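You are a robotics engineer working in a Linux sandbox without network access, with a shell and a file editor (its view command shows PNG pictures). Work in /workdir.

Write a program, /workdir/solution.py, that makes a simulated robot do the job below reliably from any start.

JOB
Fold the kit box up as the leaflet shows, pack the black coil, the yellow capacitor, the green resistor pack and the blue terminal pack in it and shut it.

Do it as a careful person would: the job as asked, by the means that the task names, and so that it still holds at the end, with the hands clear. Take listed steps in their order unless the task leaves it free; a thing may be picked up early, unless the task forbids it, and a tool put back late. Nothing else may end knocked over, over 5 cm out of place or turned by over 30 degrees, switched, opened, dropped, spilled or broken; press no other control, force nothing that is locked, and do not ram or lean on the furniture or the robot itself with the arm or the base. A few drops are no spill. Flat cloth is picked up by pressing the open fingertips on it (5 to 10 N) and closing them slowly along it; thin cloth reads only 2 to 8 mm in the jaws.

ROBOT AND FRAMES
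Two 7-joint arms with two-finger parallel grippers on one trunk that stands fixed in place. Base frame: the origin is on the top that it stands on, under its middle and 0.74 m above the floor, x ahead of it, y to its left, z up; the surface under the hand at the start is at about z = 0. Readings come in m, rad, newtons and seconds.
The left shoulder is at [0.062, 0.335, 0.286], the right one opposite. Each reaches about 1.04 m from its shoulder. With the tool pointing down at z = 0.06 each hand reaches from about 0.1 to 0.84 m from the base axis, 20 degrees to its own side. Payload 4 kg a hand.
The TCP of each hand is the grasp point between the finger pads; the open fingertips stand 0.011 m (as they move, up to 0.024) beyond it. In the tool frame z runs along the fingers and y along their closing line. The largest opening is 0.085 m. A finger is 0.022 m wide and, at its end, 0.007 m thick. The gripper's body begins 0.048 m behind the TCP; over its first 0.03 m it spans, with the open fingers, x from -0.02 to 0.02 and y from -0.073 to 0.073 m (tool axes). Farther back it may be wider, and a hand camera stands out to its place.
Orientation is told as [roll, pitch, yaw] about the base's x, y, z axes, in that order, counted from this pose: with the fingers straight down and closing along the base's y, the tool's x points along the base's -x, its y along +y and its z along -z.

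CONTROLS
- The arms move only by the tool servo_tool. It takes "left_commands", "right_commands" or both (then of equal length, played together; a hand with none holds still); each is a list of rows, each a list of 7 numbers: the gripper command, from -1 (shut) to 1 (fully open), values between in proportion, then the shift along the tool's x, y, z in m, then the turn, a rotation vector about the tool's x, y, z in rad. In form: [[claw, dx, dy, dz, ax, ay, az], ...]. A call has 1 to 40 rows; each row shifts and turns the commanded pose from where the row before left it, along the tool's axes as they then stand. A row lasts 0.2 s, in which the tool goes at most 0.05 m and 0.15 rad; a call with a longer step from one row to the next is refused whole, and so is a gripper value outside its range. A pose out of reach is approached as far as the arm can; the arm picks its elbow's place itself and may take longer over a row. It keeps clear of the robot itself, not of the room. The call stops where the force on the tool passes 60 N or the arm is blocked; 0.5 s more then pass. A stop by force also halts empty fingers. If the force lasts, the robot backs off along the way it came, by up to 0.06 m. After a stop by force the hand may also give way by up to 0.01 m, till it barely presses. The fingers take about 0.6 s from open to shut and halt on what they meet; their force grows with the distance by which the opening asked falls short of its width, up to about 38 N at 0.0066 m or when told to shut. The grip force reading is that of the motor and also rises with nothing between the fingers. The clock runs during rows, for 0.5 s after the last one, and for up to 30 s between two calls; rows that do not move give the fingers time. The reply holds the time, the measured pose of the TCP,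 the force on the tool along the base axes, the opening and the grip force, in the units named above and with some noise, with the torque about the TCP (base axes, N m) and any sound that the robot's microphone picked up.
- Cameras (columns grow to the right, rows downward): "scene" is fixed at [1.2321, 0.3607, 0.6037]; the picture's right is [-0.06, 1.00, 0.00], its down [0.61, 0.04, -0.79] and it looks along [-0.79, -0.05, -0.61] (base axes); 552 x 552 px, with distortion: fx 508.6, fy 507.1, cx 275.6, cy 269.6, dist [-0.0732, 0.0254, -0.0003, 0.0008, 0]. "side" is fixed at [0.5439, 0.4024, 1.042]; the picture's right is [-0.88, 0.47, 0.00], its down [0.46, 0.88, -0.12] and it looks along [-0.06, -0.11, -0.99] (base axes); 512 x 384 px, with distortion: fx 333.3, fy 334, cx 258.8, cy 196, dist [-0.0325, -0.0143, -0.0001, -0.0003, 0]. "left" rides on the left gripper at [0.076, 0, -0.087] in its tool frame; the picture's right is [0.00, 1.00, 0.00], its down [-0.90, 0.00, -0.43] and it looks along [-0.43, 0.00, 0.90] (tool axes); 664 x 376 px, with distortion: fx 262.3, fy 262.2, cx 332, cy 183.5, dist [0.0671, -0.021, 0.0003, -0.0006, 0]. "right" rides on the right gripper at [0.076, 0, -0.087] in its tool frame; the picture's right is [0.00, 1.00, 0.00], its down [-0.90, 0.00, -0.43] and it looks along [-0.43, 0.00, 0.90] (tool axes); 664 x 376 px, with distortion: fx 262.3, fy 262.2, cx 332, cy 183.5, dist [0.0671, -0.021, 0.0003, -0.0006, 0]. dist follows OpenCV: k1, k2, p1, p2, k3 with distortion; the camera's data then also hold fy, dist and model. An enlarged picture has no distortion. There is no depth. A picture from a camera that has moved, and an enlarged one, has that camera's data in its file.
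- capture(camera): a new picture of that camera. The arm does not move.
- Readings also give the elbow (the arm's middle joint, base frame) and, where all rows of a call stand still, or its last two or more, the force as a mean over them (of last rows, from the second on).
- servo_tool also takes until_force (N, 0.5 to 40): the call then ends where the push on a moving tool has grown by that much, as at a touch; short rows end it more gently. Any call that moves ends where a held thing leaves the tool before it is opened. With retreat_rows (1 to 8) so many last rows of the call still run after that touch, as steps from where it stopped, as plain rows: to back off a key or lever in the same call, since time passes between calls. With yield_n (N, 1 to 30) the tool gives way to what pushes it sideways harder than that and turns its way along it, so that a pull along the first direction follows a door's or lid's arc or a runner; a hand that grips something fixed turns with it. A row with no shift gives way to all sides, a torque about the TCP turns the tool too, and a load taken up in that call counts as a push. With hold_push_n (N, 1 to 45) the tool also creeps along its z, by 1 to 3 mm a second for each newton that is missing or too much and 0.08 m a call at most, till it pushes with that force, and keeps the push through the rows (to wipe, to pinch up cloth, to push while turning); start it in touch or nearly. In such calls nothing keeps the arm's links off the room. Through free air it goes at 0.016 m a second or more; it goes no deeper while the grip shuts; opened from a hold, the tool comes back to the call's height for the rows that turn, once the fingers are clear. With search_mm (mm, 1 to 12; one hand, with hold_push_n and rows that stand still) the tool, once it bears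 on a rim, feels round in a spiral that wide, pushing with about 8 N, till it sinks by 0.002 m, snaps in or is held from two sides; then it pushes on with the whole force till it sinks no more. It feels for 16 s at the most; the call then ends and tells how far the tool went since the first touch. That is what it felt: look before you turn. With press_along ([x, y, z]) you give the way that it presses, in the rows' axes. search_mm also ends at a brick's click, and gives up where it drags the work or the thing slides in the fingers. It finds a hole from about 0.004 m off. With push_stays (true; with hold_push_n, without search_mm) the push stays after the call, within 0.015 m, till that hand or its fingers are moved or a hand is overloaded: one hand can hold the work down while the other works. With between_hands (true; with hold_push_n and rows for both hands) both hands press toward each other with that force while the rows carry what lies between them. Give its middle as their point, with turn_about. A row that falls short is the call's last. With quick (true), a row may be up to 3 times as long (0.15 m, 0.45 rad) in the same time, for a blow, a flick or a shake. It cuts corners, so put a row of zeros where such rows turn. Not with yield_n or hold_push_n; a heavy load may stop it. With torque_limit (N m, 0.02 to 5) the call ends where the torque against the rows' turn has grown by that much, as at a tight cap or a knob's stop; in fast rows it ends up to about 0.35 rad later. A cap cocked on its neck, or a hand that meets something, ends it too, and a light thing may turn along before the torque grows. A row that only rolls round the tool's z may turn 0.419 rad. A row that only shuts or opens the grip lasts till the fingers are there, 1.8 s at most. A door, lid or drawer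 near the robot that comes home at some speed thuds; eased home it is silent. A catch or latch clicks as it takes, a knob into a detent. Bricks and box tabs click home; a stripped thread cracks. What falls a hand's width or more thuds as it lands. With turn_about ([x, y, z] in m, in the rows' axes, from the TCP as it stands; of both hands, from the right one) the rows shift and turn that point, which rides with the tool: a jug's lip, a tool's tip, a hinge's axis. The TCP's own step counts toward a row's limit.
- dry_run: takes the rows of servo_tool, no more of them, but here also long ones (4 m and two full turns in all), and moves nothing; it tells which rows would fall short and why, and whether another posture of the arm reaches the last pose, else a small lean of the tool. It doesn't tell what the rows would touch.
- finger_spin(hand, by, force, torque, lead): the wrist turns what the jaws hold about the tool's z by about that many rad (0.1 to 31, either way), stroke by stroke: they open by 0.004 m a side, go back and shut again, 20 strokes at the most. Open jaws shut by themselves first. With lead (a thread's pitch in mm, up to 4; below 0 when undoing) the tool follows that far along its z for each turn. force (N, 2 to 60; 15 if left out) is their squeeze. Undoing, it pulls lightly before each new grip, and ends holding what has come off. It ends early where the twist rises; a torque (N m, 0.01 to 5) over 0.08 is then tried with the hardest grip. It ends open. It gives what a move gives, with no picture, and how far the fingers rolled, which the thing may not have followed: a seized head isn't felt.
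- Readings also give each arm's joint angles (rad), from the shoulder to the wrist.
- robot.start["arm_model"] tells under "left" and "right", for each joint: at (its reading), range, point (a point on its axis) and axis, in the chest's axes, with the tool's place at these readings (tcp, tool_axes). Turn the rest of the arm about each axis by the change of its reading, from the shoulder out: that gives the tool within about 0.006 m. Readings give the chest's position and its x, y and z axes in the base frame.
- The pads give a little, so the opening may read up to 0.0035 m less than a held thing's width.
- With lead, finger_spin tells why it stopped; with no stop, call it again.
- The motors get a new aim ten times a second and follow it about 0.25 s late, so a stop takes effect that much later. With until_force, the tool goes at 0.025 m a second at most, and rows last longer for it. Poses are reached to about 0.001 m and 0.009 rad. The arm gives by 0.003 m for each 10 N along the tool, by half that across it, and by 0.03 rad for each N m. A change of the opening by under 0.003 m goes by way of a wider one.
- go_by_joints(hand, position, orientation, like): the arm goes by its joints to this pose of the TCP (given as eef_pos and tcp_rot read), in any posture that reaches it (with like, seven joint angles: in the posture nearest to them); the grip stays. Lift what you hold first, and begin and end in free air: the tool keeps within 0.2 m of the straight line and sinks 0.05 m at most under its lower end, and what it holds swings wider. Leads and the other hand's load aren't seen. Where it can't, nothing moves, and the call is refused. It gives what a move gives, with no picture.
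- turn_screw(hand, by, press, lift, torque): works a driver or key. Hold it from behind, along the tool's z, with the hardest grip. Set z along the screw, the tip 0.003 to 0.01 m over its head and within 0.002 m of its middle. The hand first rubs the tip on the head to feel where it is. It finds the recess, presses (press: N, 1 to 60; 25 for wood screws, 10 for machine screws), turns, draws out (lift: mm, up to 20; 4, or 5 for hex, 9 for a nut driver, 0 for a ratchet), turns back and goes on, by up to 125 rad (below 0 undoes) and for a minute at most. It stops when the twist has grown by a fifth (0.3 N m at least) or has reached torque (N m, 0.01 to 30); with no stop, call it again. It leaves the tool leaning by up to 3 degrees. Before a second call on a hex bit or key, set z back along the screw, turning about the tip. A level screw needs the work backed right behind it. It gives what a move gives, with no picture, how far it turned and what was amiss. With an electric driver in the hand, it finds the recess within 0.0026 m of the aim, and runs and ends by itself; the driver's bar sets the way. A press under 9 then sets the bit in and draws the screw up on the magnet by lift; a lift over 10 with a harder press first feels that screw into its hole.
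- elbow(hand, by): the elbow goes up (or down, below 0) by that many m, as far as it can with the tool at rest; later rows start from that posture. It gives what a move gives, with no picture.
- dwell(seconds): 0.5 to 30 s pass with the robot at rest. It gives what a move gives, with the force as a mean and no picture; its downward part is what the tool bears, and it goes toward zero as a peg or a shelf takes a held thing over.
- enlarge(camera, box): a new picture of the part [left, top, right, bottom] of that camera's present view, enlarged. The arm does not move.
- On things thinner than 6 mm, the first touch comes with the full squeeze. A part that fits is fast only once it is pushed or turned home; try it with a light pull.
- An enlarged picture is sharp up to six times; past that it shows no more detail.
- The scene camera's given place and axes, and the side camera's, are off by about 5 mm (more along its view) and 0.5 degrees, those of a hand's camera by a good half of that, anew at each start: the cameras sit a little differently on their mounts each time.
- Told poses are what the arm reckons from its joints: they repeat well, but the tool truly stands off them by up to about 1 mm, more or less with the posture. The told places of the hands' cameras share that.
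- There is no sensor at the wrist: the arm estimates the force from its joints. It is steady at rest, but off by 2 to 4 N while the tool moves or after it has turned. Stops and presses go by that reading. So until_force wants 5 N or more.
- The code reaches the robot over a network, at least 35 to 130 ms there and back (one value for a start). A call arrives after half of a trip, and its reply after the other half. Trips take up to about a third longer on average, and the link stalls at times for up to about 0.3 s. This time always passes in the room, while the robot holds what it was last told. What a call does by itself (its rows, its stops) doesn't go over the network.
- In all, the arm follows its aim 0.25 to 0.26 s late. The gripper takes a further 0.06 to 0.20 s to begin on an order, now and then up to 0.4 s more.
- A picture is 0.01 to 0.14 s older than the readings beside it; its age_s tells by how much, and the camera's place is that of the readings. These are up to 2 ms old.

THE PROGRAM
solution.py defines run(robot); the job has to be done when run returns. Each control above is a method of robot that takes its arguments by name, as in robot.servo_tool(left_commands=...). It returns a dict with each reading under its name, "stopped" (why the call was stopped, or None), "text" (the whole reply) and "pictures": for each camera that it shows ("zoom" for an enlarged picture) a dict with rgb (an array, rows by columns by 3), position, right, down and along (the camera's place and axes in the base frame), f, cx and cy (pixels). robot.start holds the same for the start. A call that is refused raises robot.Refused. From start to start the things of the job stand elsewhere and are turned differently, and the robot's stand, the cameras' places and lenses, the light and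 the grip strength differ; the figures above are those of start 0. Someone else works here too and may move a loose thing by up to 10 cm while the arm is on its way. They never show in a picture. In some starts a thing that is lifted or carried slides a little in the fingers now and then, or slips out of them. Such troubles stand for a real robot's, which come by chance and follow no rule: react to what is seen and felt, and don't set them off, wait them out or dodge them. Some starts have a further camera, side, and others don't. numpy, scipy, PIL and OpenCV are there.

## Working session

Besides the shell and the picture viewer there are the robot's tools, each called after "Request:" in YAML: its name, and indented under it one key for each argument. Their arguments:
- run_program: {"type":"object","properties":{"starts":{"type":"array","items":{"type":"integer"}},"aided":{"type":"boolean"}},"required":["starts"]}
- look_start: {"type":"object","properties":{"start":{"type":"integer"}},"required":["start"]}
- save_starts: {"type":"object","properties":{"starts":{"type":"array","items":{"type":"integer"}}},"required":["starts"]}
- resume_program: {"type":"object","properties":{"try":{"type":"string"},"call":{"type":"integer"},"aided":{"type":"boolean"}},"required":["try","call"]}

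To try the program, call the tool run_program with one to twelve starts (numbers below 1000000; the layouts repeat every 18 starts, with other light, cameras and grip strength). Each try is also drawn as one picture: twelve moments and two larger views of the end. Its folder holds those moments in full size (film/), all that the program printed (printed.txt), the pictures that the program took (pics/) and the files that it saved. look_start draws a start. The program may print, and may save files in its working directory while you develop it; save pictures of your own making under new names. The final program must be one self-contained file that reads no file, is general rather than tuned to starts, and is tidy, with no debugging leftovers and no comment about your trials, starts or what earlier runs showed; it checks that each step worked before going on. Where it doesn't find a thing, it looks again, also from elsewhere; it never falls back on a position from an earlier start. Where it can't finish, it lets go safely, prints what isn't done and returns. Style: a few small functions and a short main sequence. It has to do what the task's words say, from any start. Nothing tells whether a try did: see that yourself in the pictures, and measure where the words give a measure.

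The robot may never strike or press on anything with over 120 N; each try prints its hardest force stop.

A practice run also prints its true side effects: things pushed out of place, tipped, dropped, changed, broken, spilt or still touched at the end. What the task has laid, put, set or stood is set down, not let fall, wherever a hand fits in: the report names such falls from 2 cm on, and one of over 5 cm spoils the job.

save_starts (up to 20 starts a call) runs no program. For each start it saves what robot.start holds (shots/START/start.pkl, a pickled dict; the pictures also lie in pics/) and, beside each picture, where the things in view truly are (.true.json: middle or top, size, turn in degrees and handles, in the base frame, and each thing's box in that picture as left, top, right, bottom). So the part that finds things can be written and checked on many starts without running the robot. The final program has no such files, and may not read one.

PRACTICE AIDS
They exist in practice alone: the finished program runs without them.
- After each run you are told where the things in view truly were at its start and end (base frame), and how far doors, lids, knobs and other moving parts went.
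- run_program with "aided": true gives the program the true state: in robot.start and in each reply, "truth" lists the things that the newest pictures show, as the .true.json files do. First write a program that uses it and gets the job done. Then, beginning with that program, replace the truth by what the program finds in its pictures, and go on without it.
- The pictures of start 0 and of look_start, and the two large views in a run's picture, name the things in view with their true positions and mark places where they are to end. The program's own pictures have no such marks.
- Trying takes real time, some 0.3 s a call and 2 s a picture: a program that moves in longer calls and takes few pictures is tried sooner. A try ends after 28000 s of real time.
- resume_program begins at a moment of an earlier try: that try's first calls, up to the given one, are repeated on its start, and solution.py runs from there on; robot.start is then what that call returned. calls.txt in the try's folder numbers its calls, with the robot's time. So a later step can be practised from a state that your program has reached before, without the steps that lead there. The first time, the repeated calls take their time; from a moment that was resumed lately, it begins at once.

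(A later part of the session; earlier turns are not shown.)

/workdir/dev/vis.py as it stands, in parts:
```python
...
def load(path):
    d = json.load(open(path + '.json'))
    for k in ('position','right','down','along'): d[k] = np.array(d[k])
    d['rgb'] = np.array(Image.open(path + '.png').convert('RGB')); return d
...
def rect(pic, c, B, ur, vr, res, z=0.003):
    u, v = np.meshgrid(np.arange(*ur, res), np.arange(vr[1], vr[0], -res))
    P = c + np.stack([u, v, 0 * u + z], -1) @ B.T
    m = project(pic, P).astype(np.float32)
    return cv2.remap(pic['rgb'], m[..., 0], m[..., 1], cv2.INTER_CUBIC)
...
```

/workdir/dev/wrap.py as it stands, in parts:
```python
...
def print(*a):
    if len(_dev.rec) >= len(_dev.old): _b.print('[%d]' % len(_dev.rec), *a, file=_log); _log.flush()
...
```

```bash
cd /workdir && cat dev/s68.py; cat dev/e4.py; cat dev/wrap.py; cat dev/mk.sh; cat dev/last.sh; cat dev/vis.py; cat dev/rec.py
```

```text
def fold(F, point, axis, deg):
    R = rot(axis, deg); return Frame(F.W(*(point - R @ point)), F.B @ R)
def pitched(F, deg): return fold(F, A(0.0928, 0, 0), Y, deg)
def lid(F, b, f): return fold(fold(F, A(-0.0913, 0, 0.0015), Y, b), A(-0.1424, 0, 0.0015), Y, f)
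def flap(L, a): return fold(L, A(-0.316, 0, 0.0015), Y, a)
def wing(L, sg, a): return fold(L, A(0, sg * 0.0822, 0.0015), sg * X, a)
def axes(x, z): return np.array([x, np.cross(z, x), z]).T
def frontgrip(F, z, op): return F.at((0.088, -0.02, z), ori(-90, -90, 25), op)
def step6(g, F):
    C = lambda p: frontgrip(pitched(F, p), 0.022, 0)
    L = lambda p, b, f, v=0.06, op=0: lid(pitched(F, p), b, f).at((-0.21, v, 0.0015), axes(X, -Y), op)
    g.go(right=[frontgrip(F, 0.07, 0.04)] * 2 + [frontgrip(F, 0.022, 0.04)] + [C(0)] * 4, left=[F.at((-0.05, 0.2, 0.18), ori(0, 90, 30), 0.06)]); g.show('right', 'grip')
    g.go(right=[C(a) for a in (4, 9, 15, 21, 24)], left=[L(24, -2, -2, 0.16, 0.06)]); g.show('right', 'pitch')
    g.zoom(F.W(-0.1, 0, 0.15), 0.22)
    g.mv('left', [L(24, -2, -2, 0.063, 0.06)] + [L(24, -2, -2)] * 5); g.show('left', 'grip')
    for ws in (((0, 15), (0, 30), (0, 45)), ((12, 40), (24, 35), (36, 30), (48, 27)), ((60, 25), (70, 25), (80, 25)), ((88, 25),), ((94, 20),), ((80, 20), (66, 18), (52, 16), (41, 15))):
        g.mv('left', [L(24, *w) for w in ws]); g.show('left', ws[-1])
    g.mv('left', [L(24, 41, 15, 0.06, 0.05)] * 4 + [L(24, 41, 15, 0.145, 0.05)]); g.show('left', 'off')
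def step7(g, F):
    D = lid(pitched(F, 24), 41, 15); h = 'left'
    g.mv(h, [D.at((-0.3, 0.16, 0.0015), axes(X, -Y), 0.05)])
    for sg in (-1, 1):
        W = lambda a, u=-0.272, op=0.002: wing(D, sg, a).at((u, sg * 0.112, 0.0015), axes(sg * Y, X), op)
        g.mv(h, [D.at((-0.39, 0.06, 0), axes(Z, X), 0.06)] + [W(0, -0.38, 0.06), W(0, op=0.06)] + [W(0)] * 5); g.show(h, 'wing')
        g.mv(h, [W(a) for a in (15, 30, 45, 60, 75, 90, 100, 110, 110, 95, 80, 65, 50)] + [W(50, op=0.025)] * 4 + [W(50, -0.38, 0.025)]); g.show(h, 'off')
    L = lambda a, v=0.054, op=0.002: flap(D, a).at((-0.347, v, 0.0015), rot(Z, 15) @ axes(X, -Y), op)
    g.mv(h, [L(0, 0.145, 0.06), L(0, op=0.06)] + [L(0)] * 5); g.show(h, 'flap')
    g.mv(h, [L(a) for a in (15, 30, 45, 60, 75, 92)]); g.show(h, 'max'); print(g.r['left_joint angles'])
    g.mv(h, [L(a) for a in (75, 58, 42)] + [L(42, op=0.025)] * 4 + [L(42, 0.15, 0.025)]); g.show(h, 'off')
    g.go(right=[frontgrip(pitched(F, a), 0.022, 0) for a in (18, 12, 6, 2, 0, 0)] + [frontgrip(F, 0.022, 0.04)] * 3 + [frontgrip(F, 0.1, 0.04), F.at((-0.05, -0.2, 0.3), ori(-60), 0.04)], left=[F.at((0.05, 0.15, 0.25), ori(0), 0.085)]); g.show('right', 'down')
def pack(g, F):
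    h = 'left'; S = A(0.062, 0.335, 0.286); B = Frame(A(0, 0, 0), np.eye(3))
    for name, slot in (('black coil', 135), ('green resistor pack', -135), ('yellow capacitor', -45), ('blue terminal pack', 45)):
        t = g.T[name]; c = A(*t['centre'][:2], 0); best = None
        for k in range(4):
            cam = (t['yaw'] + 90 * k + 180) % 360 - 180; w = t['size'][1 - k % 2]
            for lean in (0, 15, 25, 35, 45):
                p, R, _ = B.at(c + 0.008 * Z, ori(cam, cam + 180, lean), w)
                if np.linalg.norm(p - 0.31 * R[:, 2] - S) < 0.71 and abs(cam) < 130:
                    cost = lean + 500 * w + abs(cam) * 0.01
                    if not best or cost < best[0]: best = cost, cam, lean, w
        _, cam, lean, w = best
        z = 0.006 + 0.005 * lean / 45
        G = lambda z, op: B.at(c + z * Z + A(*cs(cam), 0) * 0.007 * cs(lean)[1], ori(cam, cam + 180, lean), w)[:2] + (op,)
        g.mv(h, [G(0.1, 0.085), G(z + 0.01, min(0.085, w + 0.025))] + [G(z + 0.01, min(0.085, w + 0.025))])
        g.mv(h, [G(z, min(0.085, w + 0.025))] + [G(z, 0)] * 6); g.show(h, 'held')
        g.mv(h, [G(0.1, 0)])
        cam = slot if abs(slot) < 90 else slot - 180 * np.sign(slot)
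        P = lambda z, op: F.at(A(*cs(slot), 0) * 0.048 + z * Z + A(*cs(cam), 0) * 0.007 * cs(lean)[1], ori(cam, cam + 180, lean), w)[:2] + (op,)
        g.mv(h, [P(0.1, 0), P(z + 0.012, 0), P(z + 0.003, 0)] + [P(z + 0.003, w + 0.007)] * 3)
        g.mv(h, [P(0.1, w + 0.007)])
    g.zoom(F.W(-0.06, 0, 0.08), 0.2); g.show(h)
O = Frame(A(0, 0, 0), np.eye(3))
def astride(F, sg, b, f, out=0, back=0):
    R = rot(X, sg * 30) @ rot(Y, np.clip(170 - b - f, 0, 45)) @ axes(-X, Z)
    return lid(F, b, f).at((-0.275, sg * (0.034 + out), -back), R, 0.045, -sg * Y, 0.011)
def step8(g, F):
    def push(b, f, up=0):
        L = lid(O, b, f); p = L.W(-0.316, -0.025, 0) - 0.015 * Z if b + f < 90 else L.W(-0.301, -0.025, 0)
        return F.at(p + up * Z, ori(0, -90, np.clip(b + f - 60, 0, 50) / 2), 0, dx=0.011)
    g.go(right=[push(24, 11, 0.13), push(24, 11)], left=[astride(F, 1, 86, 32, 0.1, 0.03)]); g.show('right', 'behind')
    g.mv('right', [push(*w) for w in ((32, 14), (42, 17), (52, 21), (62, 25), (70, 28), (78, 30), (86, 32))]); g.show('right', 'raised')
    g.zoom(F.W(-0.05, 0, 0.1), 0.17)
    g.mv('left', [astride(F, 1, 86, 32, 0.031, 0.03), astride(F, 1, 86, 32, 0.031)]); g.show('left')
    g.mv('right', [push(74, 29), astride(F, -1, 86, 32, 0.031, 0.03), astride(F, -1, 86, 32, 0.031)]); g.show('right')
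    def both(*ws): g.go(left=[astride(F, 1, *w) for w in ws], right=[astride(F, -1, *w) for w in ws]); g.show('left', ws[-1])
    g.zoom(F.W(-0.05, 0, 0.1), 0.17)
    both((86, 32, 0.018), (86, 32, 0.009), (86, 32))
    g.zoom(F.W(-0.05, 0, 0.1), 0.17)
    for w in ((88, 39), (89, 46), (90, 53), (90, 61), (90, 70)): both(w)
    g.zoom(F.W(-0.02, 0, 0.07), 0.15); g.show('left')
    both((90, 70, 0.012), (90, 70, 0.012, 0.015), (90, 65, 0.012, 0.03))
    g.zoom(F.W(-0.02, 0, 0.07), 0.15); g.show('left')
def step9(g, F):
    K = lambda u, z: F.at((u, 0, z), ori(0, -90, 15), 0, dx=0.011)
    T = lambda f, out=0, back=0: lid(F, 90, f).at((-0.316 + 0.05 - out, 0, -back), rot(Y, 30) @ axes(Y, Z), 0.045, X)
    g.go(right=[K(-0.02, 0.16), K(-0.105, 0.12), K(-0.105, 0.035), K(-0.094, 0.035)], left=[astride(F, 1, 90, 65, 0.012, 0.03)] * 5 + [T(71, 0.036, 0.04), T(71, 0.036)]); g.show('left')
    g.mv('left', [T(71, o) for o in (0.027, 0.018, 0.009, 0)]); g.show('left')
    g.zoom(F.W(0, 0, 0.07), 0.15)
    for f in (74, 77, 80): g.mv('left', [T(f)]); g.show('left', f)
    g.mv('left', [T(80, 0.012), T(80, 0.012, 0.04)]); g.show('left', 'off')
    g.zoom(F.W(0, 0, 0.07), 0.15)
    P = lambda z: F.at((0.06, 0, z), ori(90), 0)
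    g.mv('left', [P(0.1)] * 3)
    for z in (0.07, 0.06, 0.055, 0.05, 0.045, 0.1): g.mv('left', [P(z)] * 2); g.show('left', z)
    g.go(left=[F.at((0, 0.15, 0.25), ori(90), 0)], right=[K(-0.11, 0.035), K(-0.11, 0.2)]); g.zoom(F.W(0, 0, 0.04), 0.15); g.show('left')
    g.note(g.robot.dwell(seconds=20)); g.show('left')
def run(robot):
    g = Rig(robot); F = Frame(*g.box())
    g.zoom(F.W(0.03, 0, 0.0), 0.14)
    steps23(g, F)
    g.zoom(F.W(0.03, 0, 0.04), 0.16)
    step4(g, F)
    step5(g, F)
    g.zoom(F.W(-0.1, 0, 0.04), 0.2); F = Frame(*g.box())
    g.locked = True; step6(g, F)
    g.zoom(F.W(-0.1, 0, 0.24), 0.15)
    step7(g, F)
    g.zoom(F.W(-0.1, 0, 0.04), 0.2); F = Frame(*g.box())
    pack(g, F)
    F = Frame(*g.box()); step8(g, F)
    step9(g, F)

# ---------------- development wrapper ----------------
import pickle as _pk, builtins as _b, traceback as _tb, zlib as _z
_log = open('log.txt', 'w')
class _Dev:
    def __init__(s, robot):
        s._r = robot; s.Refused = robot.Refused; s.rec = []; s.old = []
        if RESUME:
            s.start, old = _pk.loads(_z.decompress(open('/workdir/runs/%s/rec.bin' % RESUME[0], 'rb').read())); s.old = old[:RESUME[1]]
        else:
            s.start = robot.start
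    def __getattr__(s, name):
        def call(**kw):
            n = len(s.rec)
            if n < len(s.old):
                nm, k, r = s.old[n]
                if nm != name or repr(k) != repr(kw): _b.print('REPLAY MISMATCH', n + 1, nm, name, file=_log)
                if n == len(s.old) - 1 and not isinstance(r, str):
                    q = s._r.start
                    for h in ('left', 'right'):
                        if h + '_eef_pos' in r and np.linalg.norm(np.subtract(q[h + '_eef_pos'], r[h + '_eef_pos'])) > 0.004: _b.print('DIVERGED', h, q[h + '_eef_pos'], r[h + '_eef_pos'])
                s.rec.append(s.old[n])
            else:
                try: r = getattr(s._r, name)(**kw)
                except s.Refused as e: r = str(e)
                s.rec.append((name, kw, r))
            if isinstance(r, str): raise s.Refused(r)
            return r
        return call
_dev = None
def print(*a):
    if len(_dev.rec) >= len(_dev.old): _b.print('[%d]' % len(_dev.rec), *a, file=_log); _log.flush()
_run = run
def run(robot):
    global _dev
    _dev = _Dev(robot)
    try: _run(_dev)
    except Exception: _b.print(_tb.format_exc(), file=_log); _b.print('CRASH', _tb.format_exc()[-600:])
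    finally:
        _log.flush(); open('rec.bin', 'wb').write(_z.compress(_pk.dumps((_dev.start, _dev.rec)), 1))
#!/bin/bash
# usage: [R="try call"] mk.sh files
cd /workdir/dev
( cat "$@"; if [ -n "$R" ]; then set -- $R; echo "RESUME = ('$1', $2)"; else echo "RESUME = None"; fi; cat wrap.py ) > /workdir/solution.py; python3 -m py_compile /workdir/solution.py; date
#!/bin/bash
cd /workdir; date; d=$(ls -d runs/* | tail -1); echo $d; cut -c1-${W:-230} $d/log.txt; tail -1 $d/calls.txt
fs=$(ls $d/pics/*zoom.png 2>/dev/null | tail -${N:-9}); [ -n "$fs" ] && python3 dev/vis.py ${C:-3} ${S:-450} $fs
import numpy as np, json, cv2
from PIL import Image
def load(path):
    d = json.load(open(path + '.json'))
    for k in ('position','right','down','along'): d[k] = np.array(d[k])
    d['rgb'] = np.array(Image.open(path + '.png').convert('RGB')); return d
def project(pic, P):
    d = np.asarray(P) - pic['position']; z = d @ pic['along']; x = d @ pic['right'] / z; y = d @ pic['down'] / z
    k1, k2, p1, p2, k3 = pic.get('dist', [0] * 5); r = x * x + y * y; g = 1 + r * (k1 + r * (k2 + r * k3))
    xd = x * g + 2 * p1 * x * y + p2 * (r + 2 * x * x); yd = y * g + p1 * (r + 2 * y * y) + 2 * p2 * x * y
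    return np.stack([pic['cx'] + pic['f'] * xd, pic['cy'] + pic.get('fy', pic['f']) * yd], -1)
def rect(pic, c, B, ur, vr, res, z=0.003):
    u, v = np.meshgrid(np.arange(*ur, res), np.arange(vr[1], vr[0], -res))
    P = c + np.stack([u, v, 0 * u + z], -1) @ B.T
    m = project(pic, P).astype(np.float32)
    return cv2.remap(pic['rgb'], m[..., 0], m[..., 1], cv2.INTER_CUBIC)
def sheet(files, out, cols=3, w=None):
    ims = [Image.open(f).convert('RGB') for f in files]
    w = w or max(i.width for i in ims); ims = [i.resize((w, i.height * w // i.width), Image.LANCZOS) for i in ims]
    rows = [ims[i:i + cols] for i in range(0, len(ims), cols)]
    im = Image.new('RGB', (w * cols, sum(max(i.height for i in r) for r in rows))); y = 0
    for r in rows:
        for k, i in enumerate(r): im.paste(i, (k * w, y))
        y += max(i.height for i in r)
    im.save(out)
if __name__ == '__main__':
    import sys
    sheet(sys.argv[3:], '/workdir/tmp/a.png', int(sys.argv[1]), int(sys.argv[2]))
import pickle,zlib,sys,glob
def rec(n): return pickle.loads(zlib.decompress(open(glob.glob('/workdir/runs/%03d_*/rec.bin'%int(n))[0],'rb').read()))
if __name__=='__main__':
    st,R=rec(sys.argv[1]); a,b=map(int,sys.argv[2:4])
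    for i,(n,k,r) in enumerate(R,1):
        if not a<=i<=b: continue
        if isinstance(r,str): print(i,n,'REFUSED',r); continue
        ex={x:r[x] for x in r if x not in st and x not in('left_mean force','right_mean force') and 'allow' not in x and 'still pressing' not in x}
        print(i,n,r.get('time'),r['stopped'] or '',ex or '',*([r.get('left_joint angles'),r.get('right_joint angles')] if len(sys.argv)>4 else []))
```

```bash
cd /workdir && ls runs | tail -8; ls runs/032_start13 runs/032_start13/pics runs/032_start13/film | head -80; cat runs/032_start13/log.txt | cut -c1-220; ls shots/0 shots/0/pics; cat tmp/top.py; cat tmp/tab.py
```

```text
025_start13
026_start13
027_start13
028_start13
029_start13
030_start13
031_start13
032_start13
runs/032_start13:
calls.txt
film
film.png
log.txt
pics
printed.txt
rec.bin
solution.py

runs/032_start13/film:
00_162s.png
01_174s.png
02_186s.png
03_196s.png
04_210s.png
05_223s.png
06_223s.png
07_236s.png
08_249s.png
09_263s.png
10_297s.png
11_297s.png

runs/032_start13/pics:
123_zoom.json
123_zoom.png
126_zoom.json
126_zoom.png
129_zoom.json
129_zoom.png
132_zoom.json
132_zoom.png
138_zoom.json
138_zoom.png
141_zoom.json
141_zoom.png
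144_zoom.json
144_zoom.png
150_zoom.json
150_zoom.png
160_zoom.json
160_zoom.png
[84] held l z 30.3 err [ 1.1 -1.6  1.3] F [ 2.7 -6.9 -2.8] Fo [6. 0. 5.] op 43.9 | 430,184,2 y85 t0 LBE=84 LLW=50 L=15 LF=42
[88]  l z 121.6 err [ 0.9 -0.8  1.4] F [ 4.3 -5.5 -3.1] Fo [6. 0. 5.] op 51.1 | 430,184,2 y85 t0 BW=32 LBE=84 RBE=84
[89] behind r z 131.1 err [0.7 0.6 1. ] F [5.1 0.  5.5] Fo [ 2. -6. -3.] op 0.0 | 430,184,2 y85 t0 BW=32 LBE=84 LLW=50 L=15 LF=42 RBE=84 RLW=50
[90] raised r z 216.2 err [0.1 0.1 0.8] F [ 3.8 -0.8  5.5] Fo [ 4. -4. -3.] op 0.0 | 430,184,2 y85 t0 BW=86 LBE=89 LLW=50 L=32 LF=42 RBE=89 RLW=50
[92]  l z 182.6 err [ 1.1 -1.4  1.1] F [ 2.8 -4.9 -4.2] Fo [ 4. -1.  6.] op 45.4 | 430,184,2 y85 t0 BW=86 LBE=89 LLW=50 L=32 LF=42 RBE=89 RLW=50
[93]  r z 182.6 err [ 0.6 -0.1  1.1] F [4.5 0.3 6.2] Fo [ 2. -5. -4.] op 44.3 | 430,184,2 y85 t0 BW=86 LBE=89 LLW=50 L=32 LF=42 RBE=89 RLW=50
[95] (86, 32) l z 182.5 err [1.9 2.2 1. ] F [ 3.3  2.1 -3.9] Fo [ 4. -9.  7.] op 46.1 | 430,183,2 y85 t0 BW=86 LBE=89 LLW=105 L=33 LF=42 RBE=89 RLW=105
[97] (88, 39) l z 171.8 err [1.8 2.  1.2] F [ 2.8  1.3 -3.3] Fo [ 3. -6.  7.] op 46.1 | 429,183,2 y85 t0 BW=88 LBE=90 LLW=108 L=39 LF=42 RBE=90 RLW=106
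[98] (89, 46) l z 158.3 err [2.3 1.7 1.3] F [ 3.9  0.3 -1.7] Fo [ 3. -5.  6.] op 46.1 | 429,183,2 y85 t0 LBE=90 LLW=110 L=45 LF=42 RBE=90 RLW=106
[99] (90, 53) l z 143.3 err [2.5 1.7 1.4] F [ 3.2  2.2 -3.5] Fo [ 3. -5.  7.] op 46.4 | 429,183,2 y85 t0 LBE=90 LLW=110 L=52 LF=42 RLW=106
[100] (90, 61) l z 126.9 err [2.5 1.6 1.5] F [ 3.6 -0.7 -2.4] Fo [ 4. -4.  6.] op 46.4 | 429,183,2 y85 t0 LLW=111 L=60 LF=42 RLW=106
[101] (90, 70) l z 106.7 err [2.5 1.7 1. ] F [ 3.2  1.6 -3.5] Fo [ 4. -5.  5.] op 46.4 | 429,183,2 y85 t0 LLW=111 L=70 LF=42 RLW=106
[102]  l z 106.7 err [2.5 1.7 1. ] F [ 3.2  1.6 -3.5] Fo [ 4. -5.  5.] op 46.4 | 429,183,2 y85 t0 LLW=111 L=70 LF=42 RLW=106
[103]    stopped: stopped in row 3 (left hand): the held thing left the tool; the commanded pose is now the measured one
[104] (90, 65, 0.012, 0.03) l z 143.5 err [ 0.3 -0.5 -0.4] F [ 0.2 -5.7 -3.8] Fo [ 4. -1.  4.] op 45.4 | 430,184,2 y85 t0 LBE=89 LLW=87 L=63 LF=42 RLW=87
[105]  l z 143.5 err [ 0.3 -0.5 -0.4] F [ 0.2 -5.7 -3.8] Fo [ 4. -1.  4.] op 45.4 | 430,184,2 y85 t0 LBE=89 LLW=87 L=63 LF=42 RLW=87
[106]  l z 123.4 err [ 0.7 -1.  -0. ] F [ 0.8 -3.6 -1.1] Fo [6. 0. 6.] op 45.4 | 431,180,2 y75 t0 BW=90 LBE=90 L=70 LF=46 RBE=90
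[107]  l z 112.3 err [3.7 0.5 0.6] F [ 8.8 -1.8  0.8] Fo [3. 1. 6.] op 46.1 | 429,180,2 y75 t0 BW=88 LBE=89 L=74 LF=111 RBE=89 RLW=87
[109] 74 l z 105.4 err [ 2.6 -0.6  1.3] F [ 5.  -4.6  1.4] Fo [2. 0. 6.] op 46.1 | 429,180,2 y75 t0 BW=88 LBE=89 L=76 LF=113 RBE=89 RLW=87
[110] 77 l z 97.4 err [ 2.5 -0.7  1. ] F [ 4.8 -6.1  0.1] Fo [3. 0. 5.] op 46.1 | 429,180,2 y75 t0 BW=88 LBE=90 L=78 LF=114 RBE=90 RLW=87
[111] 80 l z 89.7 err [ 2.3 -0.4  1.1] F [ 7.1 -4.8  0.5] Fo [ 3. -0.  6.] op 46.1 | 429,180,2 y75 t0 BW=89 LBE=90 L=81 LF=115 RBE=90
[112] off l z 130.4 err [ 1.3 -0.5  0.3] F [ 5.1 -2.1 -1.5] Fo [ 3. -0.  6.] op 45.4 | 431,180,2 y76 t0 BW=88 LBE=89 L=69 LF=89 RBE=89 RLW=87
[115]    stopped: stopped in row 2 (left hand): the held thing left the tool; the commanded pose is now the measured one
[116] 0.07 l z 95.1 err [ 0.8 -0.2  0.7] F [ 2.8 -4.1 -2.4] Fo [6. 0. 6.] op 0.0 | 432,180,2 y79 t0 BW=89 LBE=90 L=86 LF=92 RBE=90
[117] 0.06 l z 85.5 err [ 0.  -0.1  1.1] F [ 2.6 -3.2  0.8] Fo [ 6. -0.  5.] op 0.0 | 432,180,2 y79 t0 BW=89 LBE=90 L=88 LF=91 RBE=90
[118] 0.055 l z 80.8 err [ 0.2 -0.2  1.4] F [ 3.4 -4.8  0.6] Fo [ 6. -1.  5.] op 0.0 | 432,180,2 y79 t0 BW=89 LBE=90 L=90 LF=90 RBE=90
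[119] 0.05 l z 75.6 err [0.6 0.  1.2] F [ 2.7 -3.2  1.2] Fo [ 6. -0.  5.] op 0.0 | 432,180,2 y79 t0 BW=89 LBE=90 L=92 LF=88 RBE=90
[120] 0.045 l z 72.1 err [ 0.7 -0.3  2.7] F [ 3.3 -3.5  3.2] Fo [ 6. -0.  5.] op 0.0 | 432,180,2 y79 t0 BW=89 LBE=90 L=93 LF=87 RBE=90
[121] 0.1 l z 125.2 err [ 0.2 -0.4  0.8] F [ 2.6 -3.2 -1.8] Fo [ 6. -1.  5.] op 0.0 | 432,180,2 y79 t0 BW=89 LBE=90 L=93 LF=87 RBE=90
[123]  l z 275.6 err [-0.3 -0.5  1.2] F [ 2.4 -3.5 -3. ] Fo [ 6. -0.  6.] op 0.0 | 432,180,2 y79 t0 BW=89 LBE=90 LLW=88 L=93 LF=87 RBE=90 RLW=88
[124]  l z 275.0 err [ 0.  -0.9  0.6] F [ 1.8 -4.3 -1.9] Fo [ 6. -0.  7.] op 0.0 | 432,180,2 y79 t0 BW=89 LBE=90 LLW=88 L=93 LF=87 RBE=90 RLW=88
shots/0:
pics
start.pkl

shots/0/pics:
000_left.json
000_left.png
000_left.true.json
000_right.json
000_right.png
000_right.true.json
000_scene.json
000_scene.png
000_scene.true.json
000_side.json
000_side.png
000_side.true.json
import sys; sys.path.insert(0,'dev')
from vis import *
import pickle,glob
ims=[]
for n in range(18):
    st=pickle.load(open(f'shots/{n}/start.pkl','rb')); P=st['pictures']
    pic=P['scene']
    im=rect(pic,np.zeros(3),np.eye(3),(-0.2,1.1),(-0.55,0.65),0.005,0).copy()
    px=lambda p:(int((p[0]+0.2)/0.005),int((0.65-p[1])/0.005))
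    for p in ((0.062,0.335),(0.062,-0.335),(0,0)): cv2.circle(im,px(p),9,(255,0,0),1)
    cv2.putText(im,str(n)+('s' if 'side' in P else ''),(4,18),0,0.6,(255,255,0),2)
    ims.append(im); print(n,np.round(pic['position'],2),pic['rgb'].shape[:2],int(pic['f']),np.round(st['left_eef_pos'],2),np.round(st['right_eef_pos'],2),np.round(st['arm_model']['left']['point'][1],3),np.round(st['chest position'],3))
Image.fromarray(np.vstack([np.hstack(ims[i:i+6]) for i in (0,6,12)])).save('tmp/a.png')
import json,pickle,glob,sys
import numpy as np
for s in map(int,sys.argv[1:]):
    T={}
    for f in glob.glob(f'shots/{s}/pics/*.true.json'):
        for t in json.load(open(f))['things']: T[t['name']]=t
    st=pickle.load(open(f'shots/{s}/start.pkl','rb'))
    b=T['kit box']
    print(s,'box',b['centre'][:2],b['size'],b['yaw'],'leaf',T.get('leaflet',{}).get('centre'),T.get('leaflet',{}).get('yaw'),'L',np.round(st['left_eef_pos'],2),'R',np.round(st['right_eef_pos'],2),list(st['pictures']), np.round(st['pictures']['scene']['position'],2))
    print('    ',[(n.split()[0],T[n]['centre'][:2],T[n]['size'],T[n]['yaw']) for n in ['black coil','yellow capacitor','green resistor pack','blue terminal pack']])
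    if s in (0,14): print([n for n in T]); print(st['arm_model']['left']['point'][:2],st['arm_model']['right']['point'][:2])
```

View /workdir/tmp/scenes0.png

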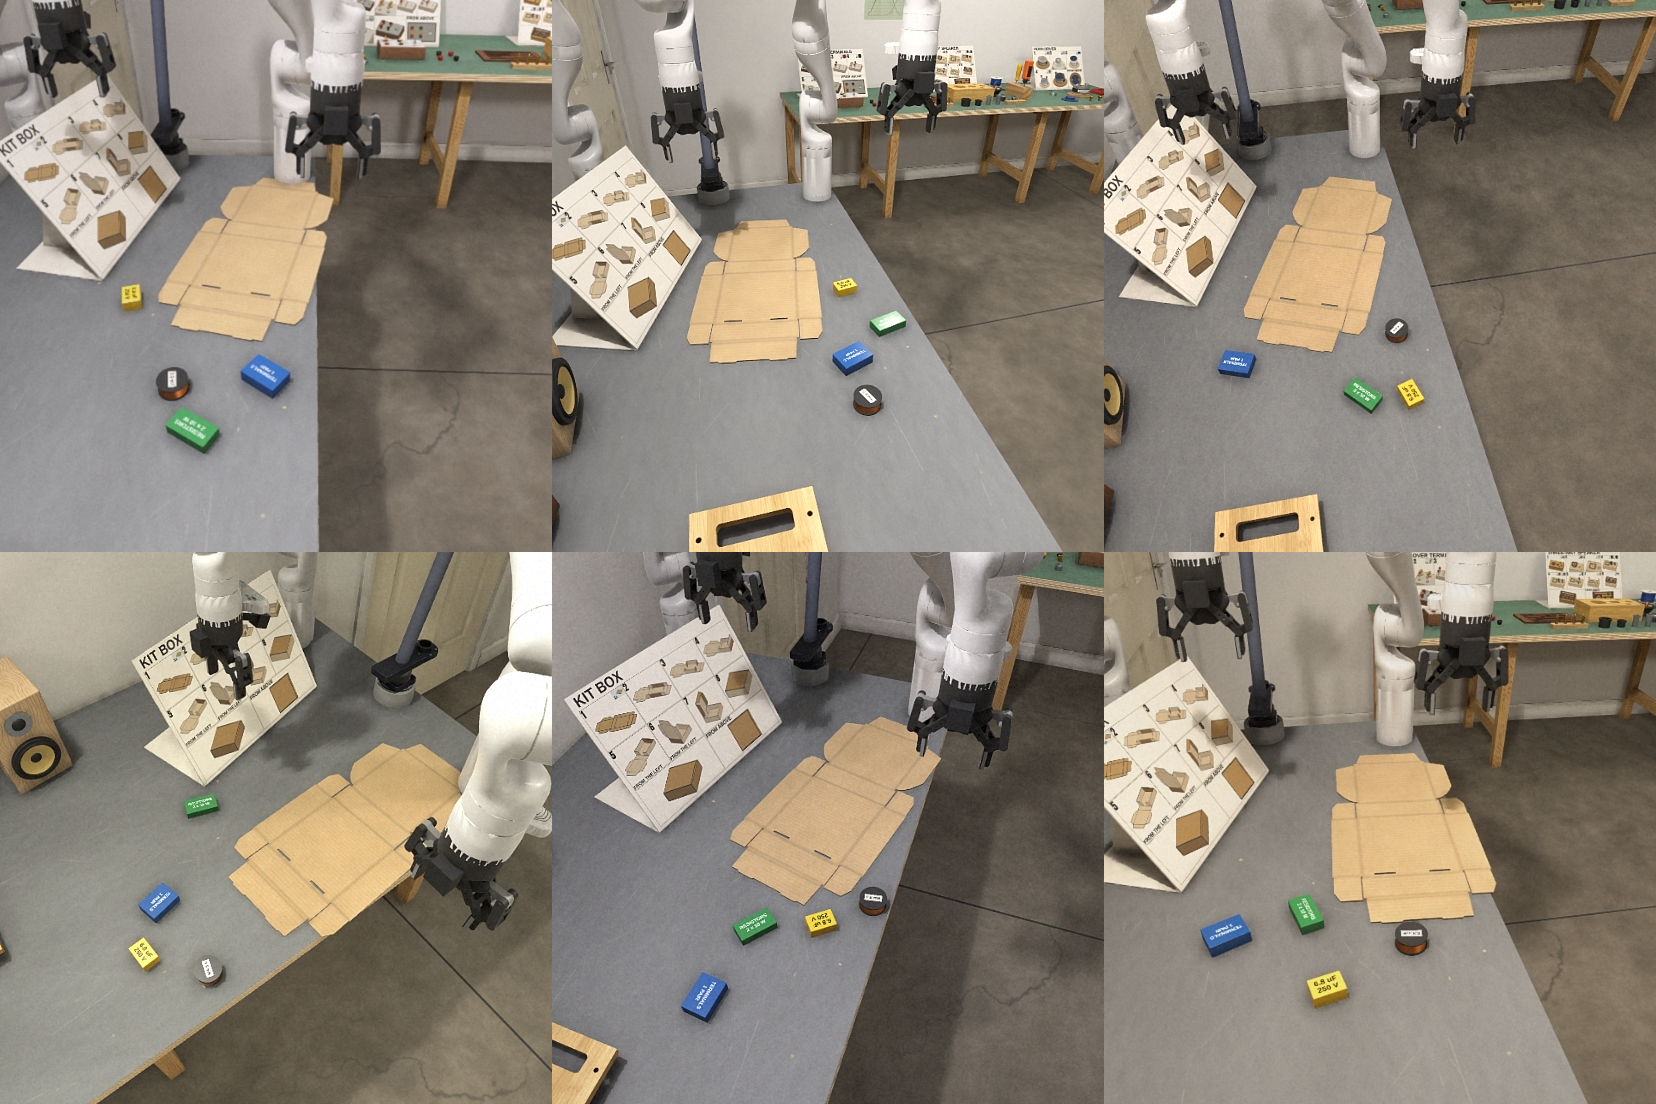

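View /workdir/tmp/scenes1.png

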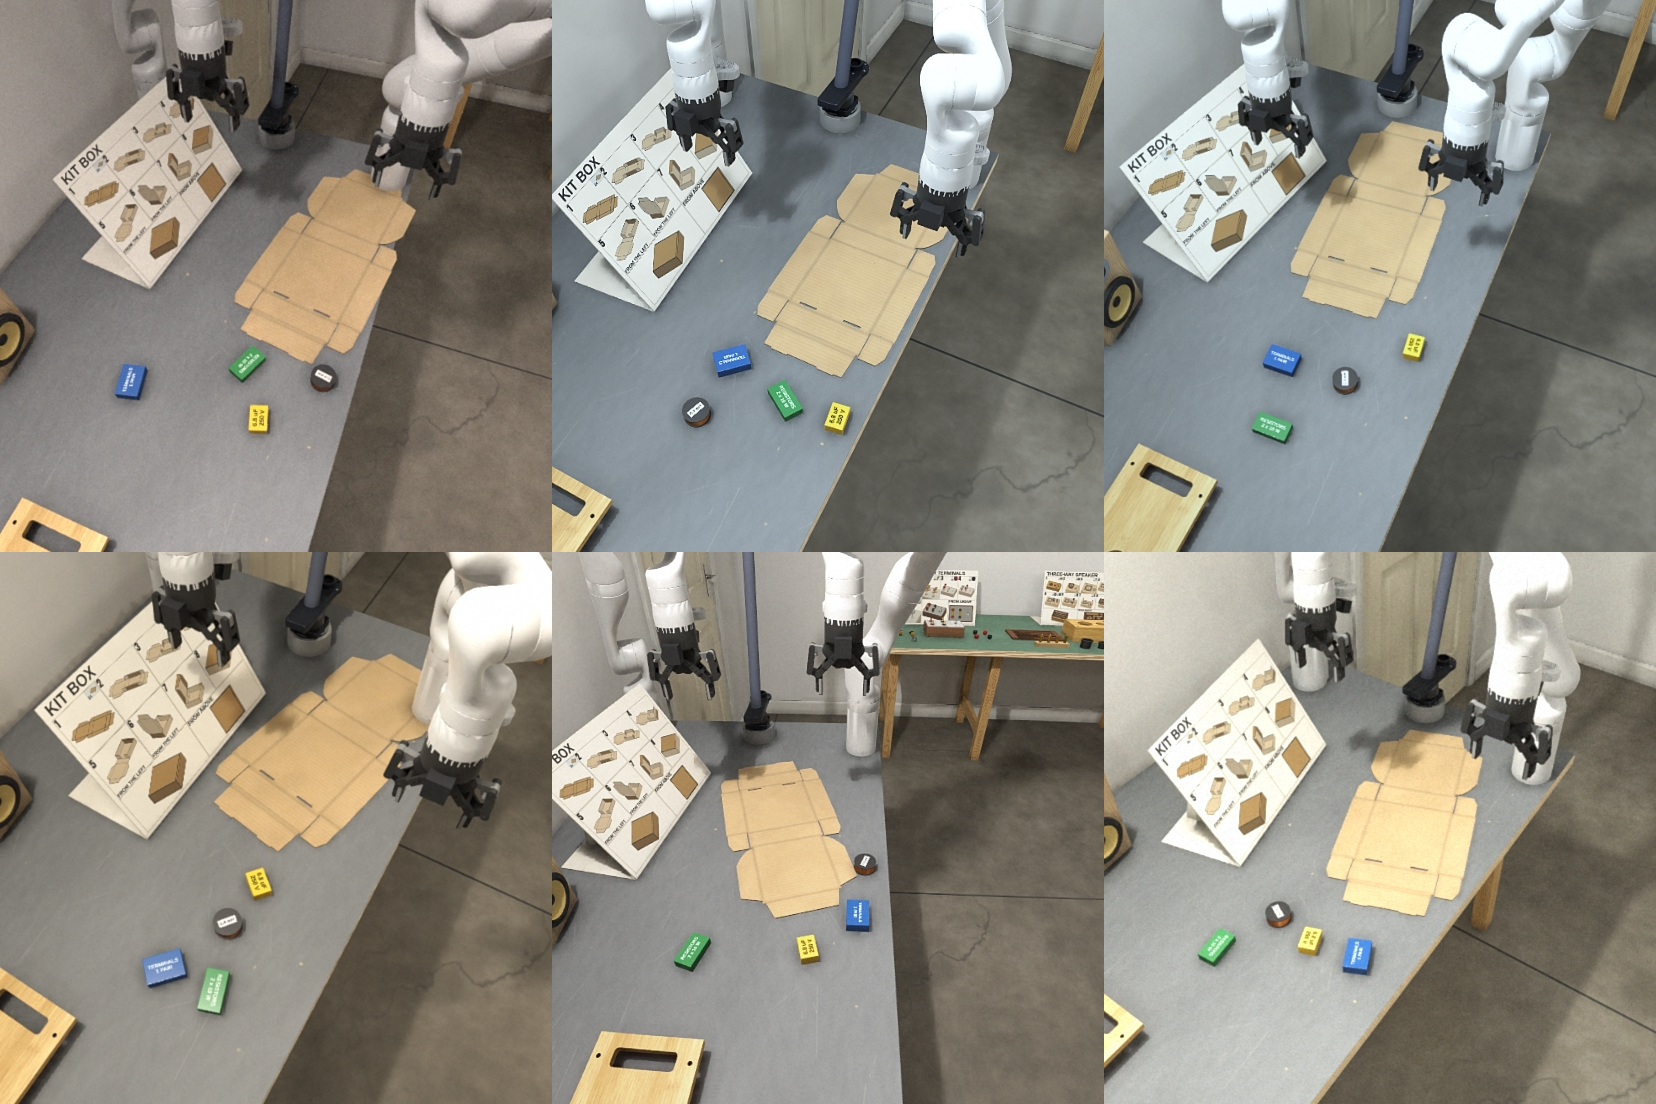

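```bash
cd /workdir && cat > tmp/lay.py <<'E'
import sys; sys.path.insert(0,'dev')
from vis import *
import pickle,glob,json
ims=[]
res=0.0036
for n in range(18):
    st=pickle.load(open(f'shots/{n}/start.pkl','rb')); P=st['pictures']
    pic=P['scene']
    im=rect(pic,np.zeros(3),np.eye(3),(-0.15,1.05),(-0.45,0.6),res,0).copy()
    px=lambda p:(int((p[0]+0.15)/res),int((0.6-p[1])/res))
    for p in ((0.062,0.335),(0.062,-0.335),(0,0)): cv2.circle(im,px(p),int(0.05/res),(255,0,0),1)
    T={}
    for f in glob.glob(f'shots/{n}/pics/*.true.json'):
        for t in json.load(open(f))['things']: T[t['name']]=t
    if 'leaflet' in T:
        t=T['leaflet']; r=cv2.boxPoints((t['centre'][:2],t['size'][:2],t['yaw'])); cv2.polylines(im,[np.array([px(p) for p in r])],True,(0,0,255),1)
    else: print('no leaflet',n)
    cv2.putText(im,str(n)+('s' if 'side' in P else ''),(4,18),0,0.6,(255,255,0),2)
    ims.append(im)
    print(n, np.round(st['arm_model']['left']['point'][1],3), np.round(st['chest position'],3), [k for k in T if 'kit box' not in k and k not in ('leaflet','black coil','yellow capacitor','green resistor pack','blue terminal pack')])
ims+= [0*im]*2
Image.fromarray(np.vstack([np.hstack(ims[i:i+5]) for i in (0,5,10,15)])).save('tmp/a.png')
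E
python3 tmp/lay.py
```

```text
0 [0.062 0.335 0.   ] [-0.    -0.     0.286] []
1 [0.063 0.335 0.   ] [ 0.    -0.     0.286] []
2 [0.063 0.334 0.   ] [ 0.    -0.     0.286] []
3 [0.06  0.335 0.   ] [-0.     0.     0.286] []
4 [0.062 0.335 0.   ] [ 0.    -0.     0.286] []
5 [0.063 0.335 0.   ] [-0.    -0.     0.286] []
6 [0.065 0.328 0.   ] [0.    0.    0.286] []
7 [0.062 0.335 0.   ] [ 0.    -0.     0.286] []
8 [0.057 0.334 0.   ] [0.    0.    0.286] []
9 [0.063 0.335 0.   ] [0.    0.    0.286] []
10 [0.055 0.333 0.   ] [ 0.    -0.     0.286] []
11 [0.064 0.334 0.   ] [-0.     0.     0.286] []
12 [0.061 0.335 0.   ] [-0.     0.     0.286] []
13 [0.065 0.328 0.   ] [0.    0.    0.286] []
no leaflet 14
14 [0.064 0.333 0.   ] [-0.    -0.     0.286] []
15 [0.056 0.334 0.   ] [-0.    -0.     0.286] []
16 [0.061 0.335 0.   ] [-0.    -0.     0.286] []
17 [0.064 0.334 0.   ] [0.    0.    0.286] []
```

View /workdir/tmp/a.png

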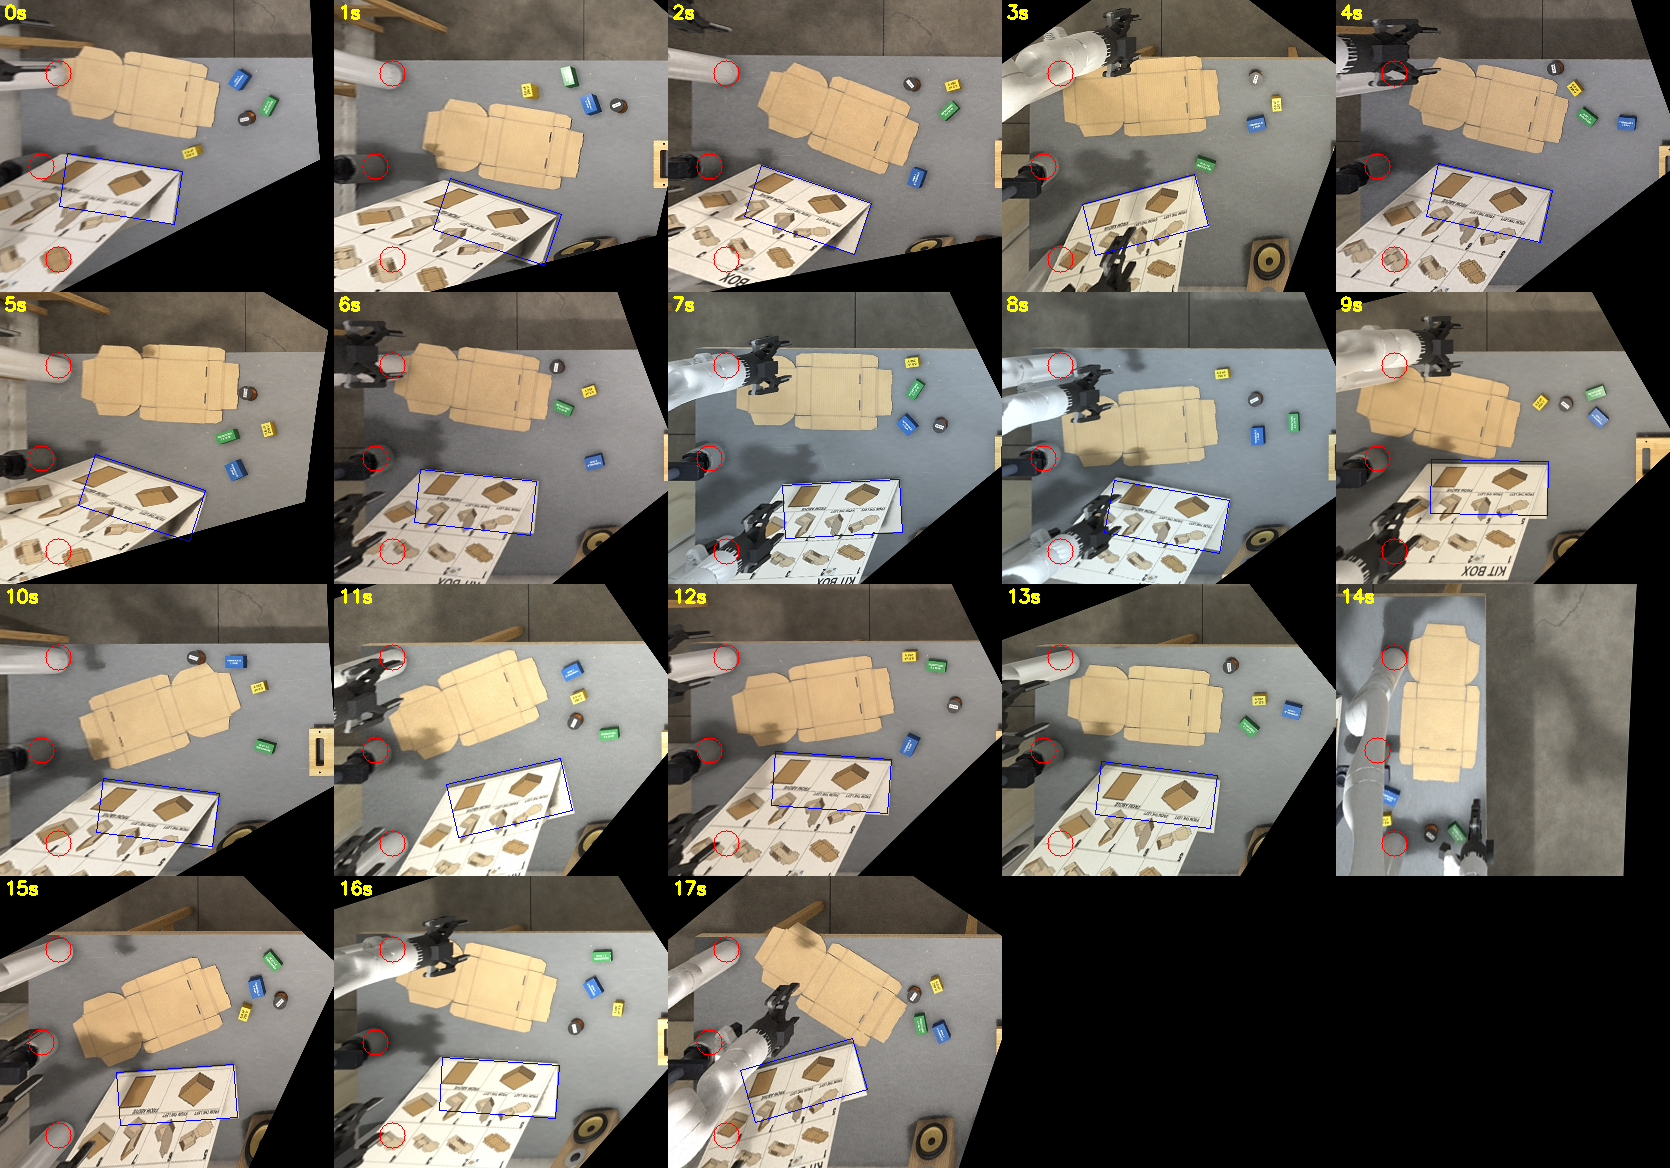

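```bash
cd /workdir && cat > tmp/col.py <<'E'
import sys; sys.path.insert(0,'dev')
from vis import *
import pickle,glob,json
np.set_printoptions(precision=2,suppress=True,linewidth=200)
from collections import defaultdict
D=defaultdict(list); ims=[]
for n in range(18):
    st=pickle.load(open(f'shots/{n}/start.pkl','rb')); P=st['pictures']
    T={}
    for f in glob.glob(f'shots/{n}/pics/*.true.json'):
        for t in json.load(open(f))['things']: T[t['name']]=t
    if n==0: print({k:(v if k!='rgb' else v.shape) for k,v in P['left'].items()}); print(T['kit box']); print(T['leaflet']); print([t for k,t in T.items() if 'lid' in k][0]); print(list(st))
    for cam in ('scene','left','right'):
        pic=P[cam]; L=np.log(cv2.GaussianBlur(pic['rgb'].astype(np.float32),(0,0),1.0)+8)
        if n in (1,3,6,7,11,14):
            w=L[...,0]-L[...,2]
            im=cv2.applyColorMap(np.clip((w+0.3)*255,0,255).astype(np.uint8),cv2.COLORMAP_TURBO)[...,::-1]
            if cam!='right':
              for x in (pic['rgb'],im): ims.append(cv2.resize(x,(int(250*x.shape[1]/x.shape[0]),250),interpolation=cv2.INTER_AREA))
rows=[np.hstack(ims[i:i+4]) for i in range(0,len(ims),4)]
print([r.shape for r in rows])
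Image.fromarray(np.vstack(rows)).save('tmp/a.png')
E
python3 tmp/col.py
```

```text
{'position': array([0.41, 0.4 , 0.32]), 'right': array([-0.,  1.,  0.]), 'down': array([0.9 , 0.  , 0.43]), 'along': array([ 0.43,  0.  , -0.9 ]), 'f': 262.3, 'cx': 332.0, 'cy': 183.5, 'fy': 262.2, 'dist': array([ 0.07, -0.02,  0.  , -0.  ,  0.  ]), 'model': 'radial', 'age_s': 0.089, 'rgb': (376, 664, 3)}
{'name': 'kit box', 'centre': [0.441, 0.256, 0.002], 'size': [0.173, 0.183, 0.003], 'yaw': 79.0, 'tilt': 0, 'foot_top_z': [0.0, 0.003], 'box': [102, -15, 286, 174]}
{'name': 'leaflet', 'centre': [0.285, -0.081, 0.133], 'size': [0.42, 0.193, 0.265], 'yaw': 171.0, 'tilt': 0, 'foot_top_z': [0.0, 0.265]}
{'name': 'kit box right lid wing', 'centre': [0.231, 0.399, 0.002], 'handles': [[0.222, 0.416, 0.002]], 'moves': 'turns', 'axis': [0.98, -0.18, 0.0], 'pivot': [0.23, 0.379, 0.002], 'now': 0.0, 'shut_open': [90.0, 0.0]}
['stopped', 'text', 'time', 'left_eef_pos', 'left_tcp_rot', 'left_contact_force', 'left_ft_torque', 'left_opening', 'left_gripper_force', 'left_joint angles', 'left_elbow', 'right_eef_pos', 'right_tcp_rot', 'right_contact_force', 'right_ft_torque', 'right_opening', 'right_gripper_force', 'right_joint angles', 'right_elbow', 'chest position', 'chest axes', 'pictures', 'arm_model']
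[(250, 1382, 3), (250, 1382, 3), (250, 1382, 3), (250, 1382, 3), (250, 1382, 3), (250, 1382, 3)]
```

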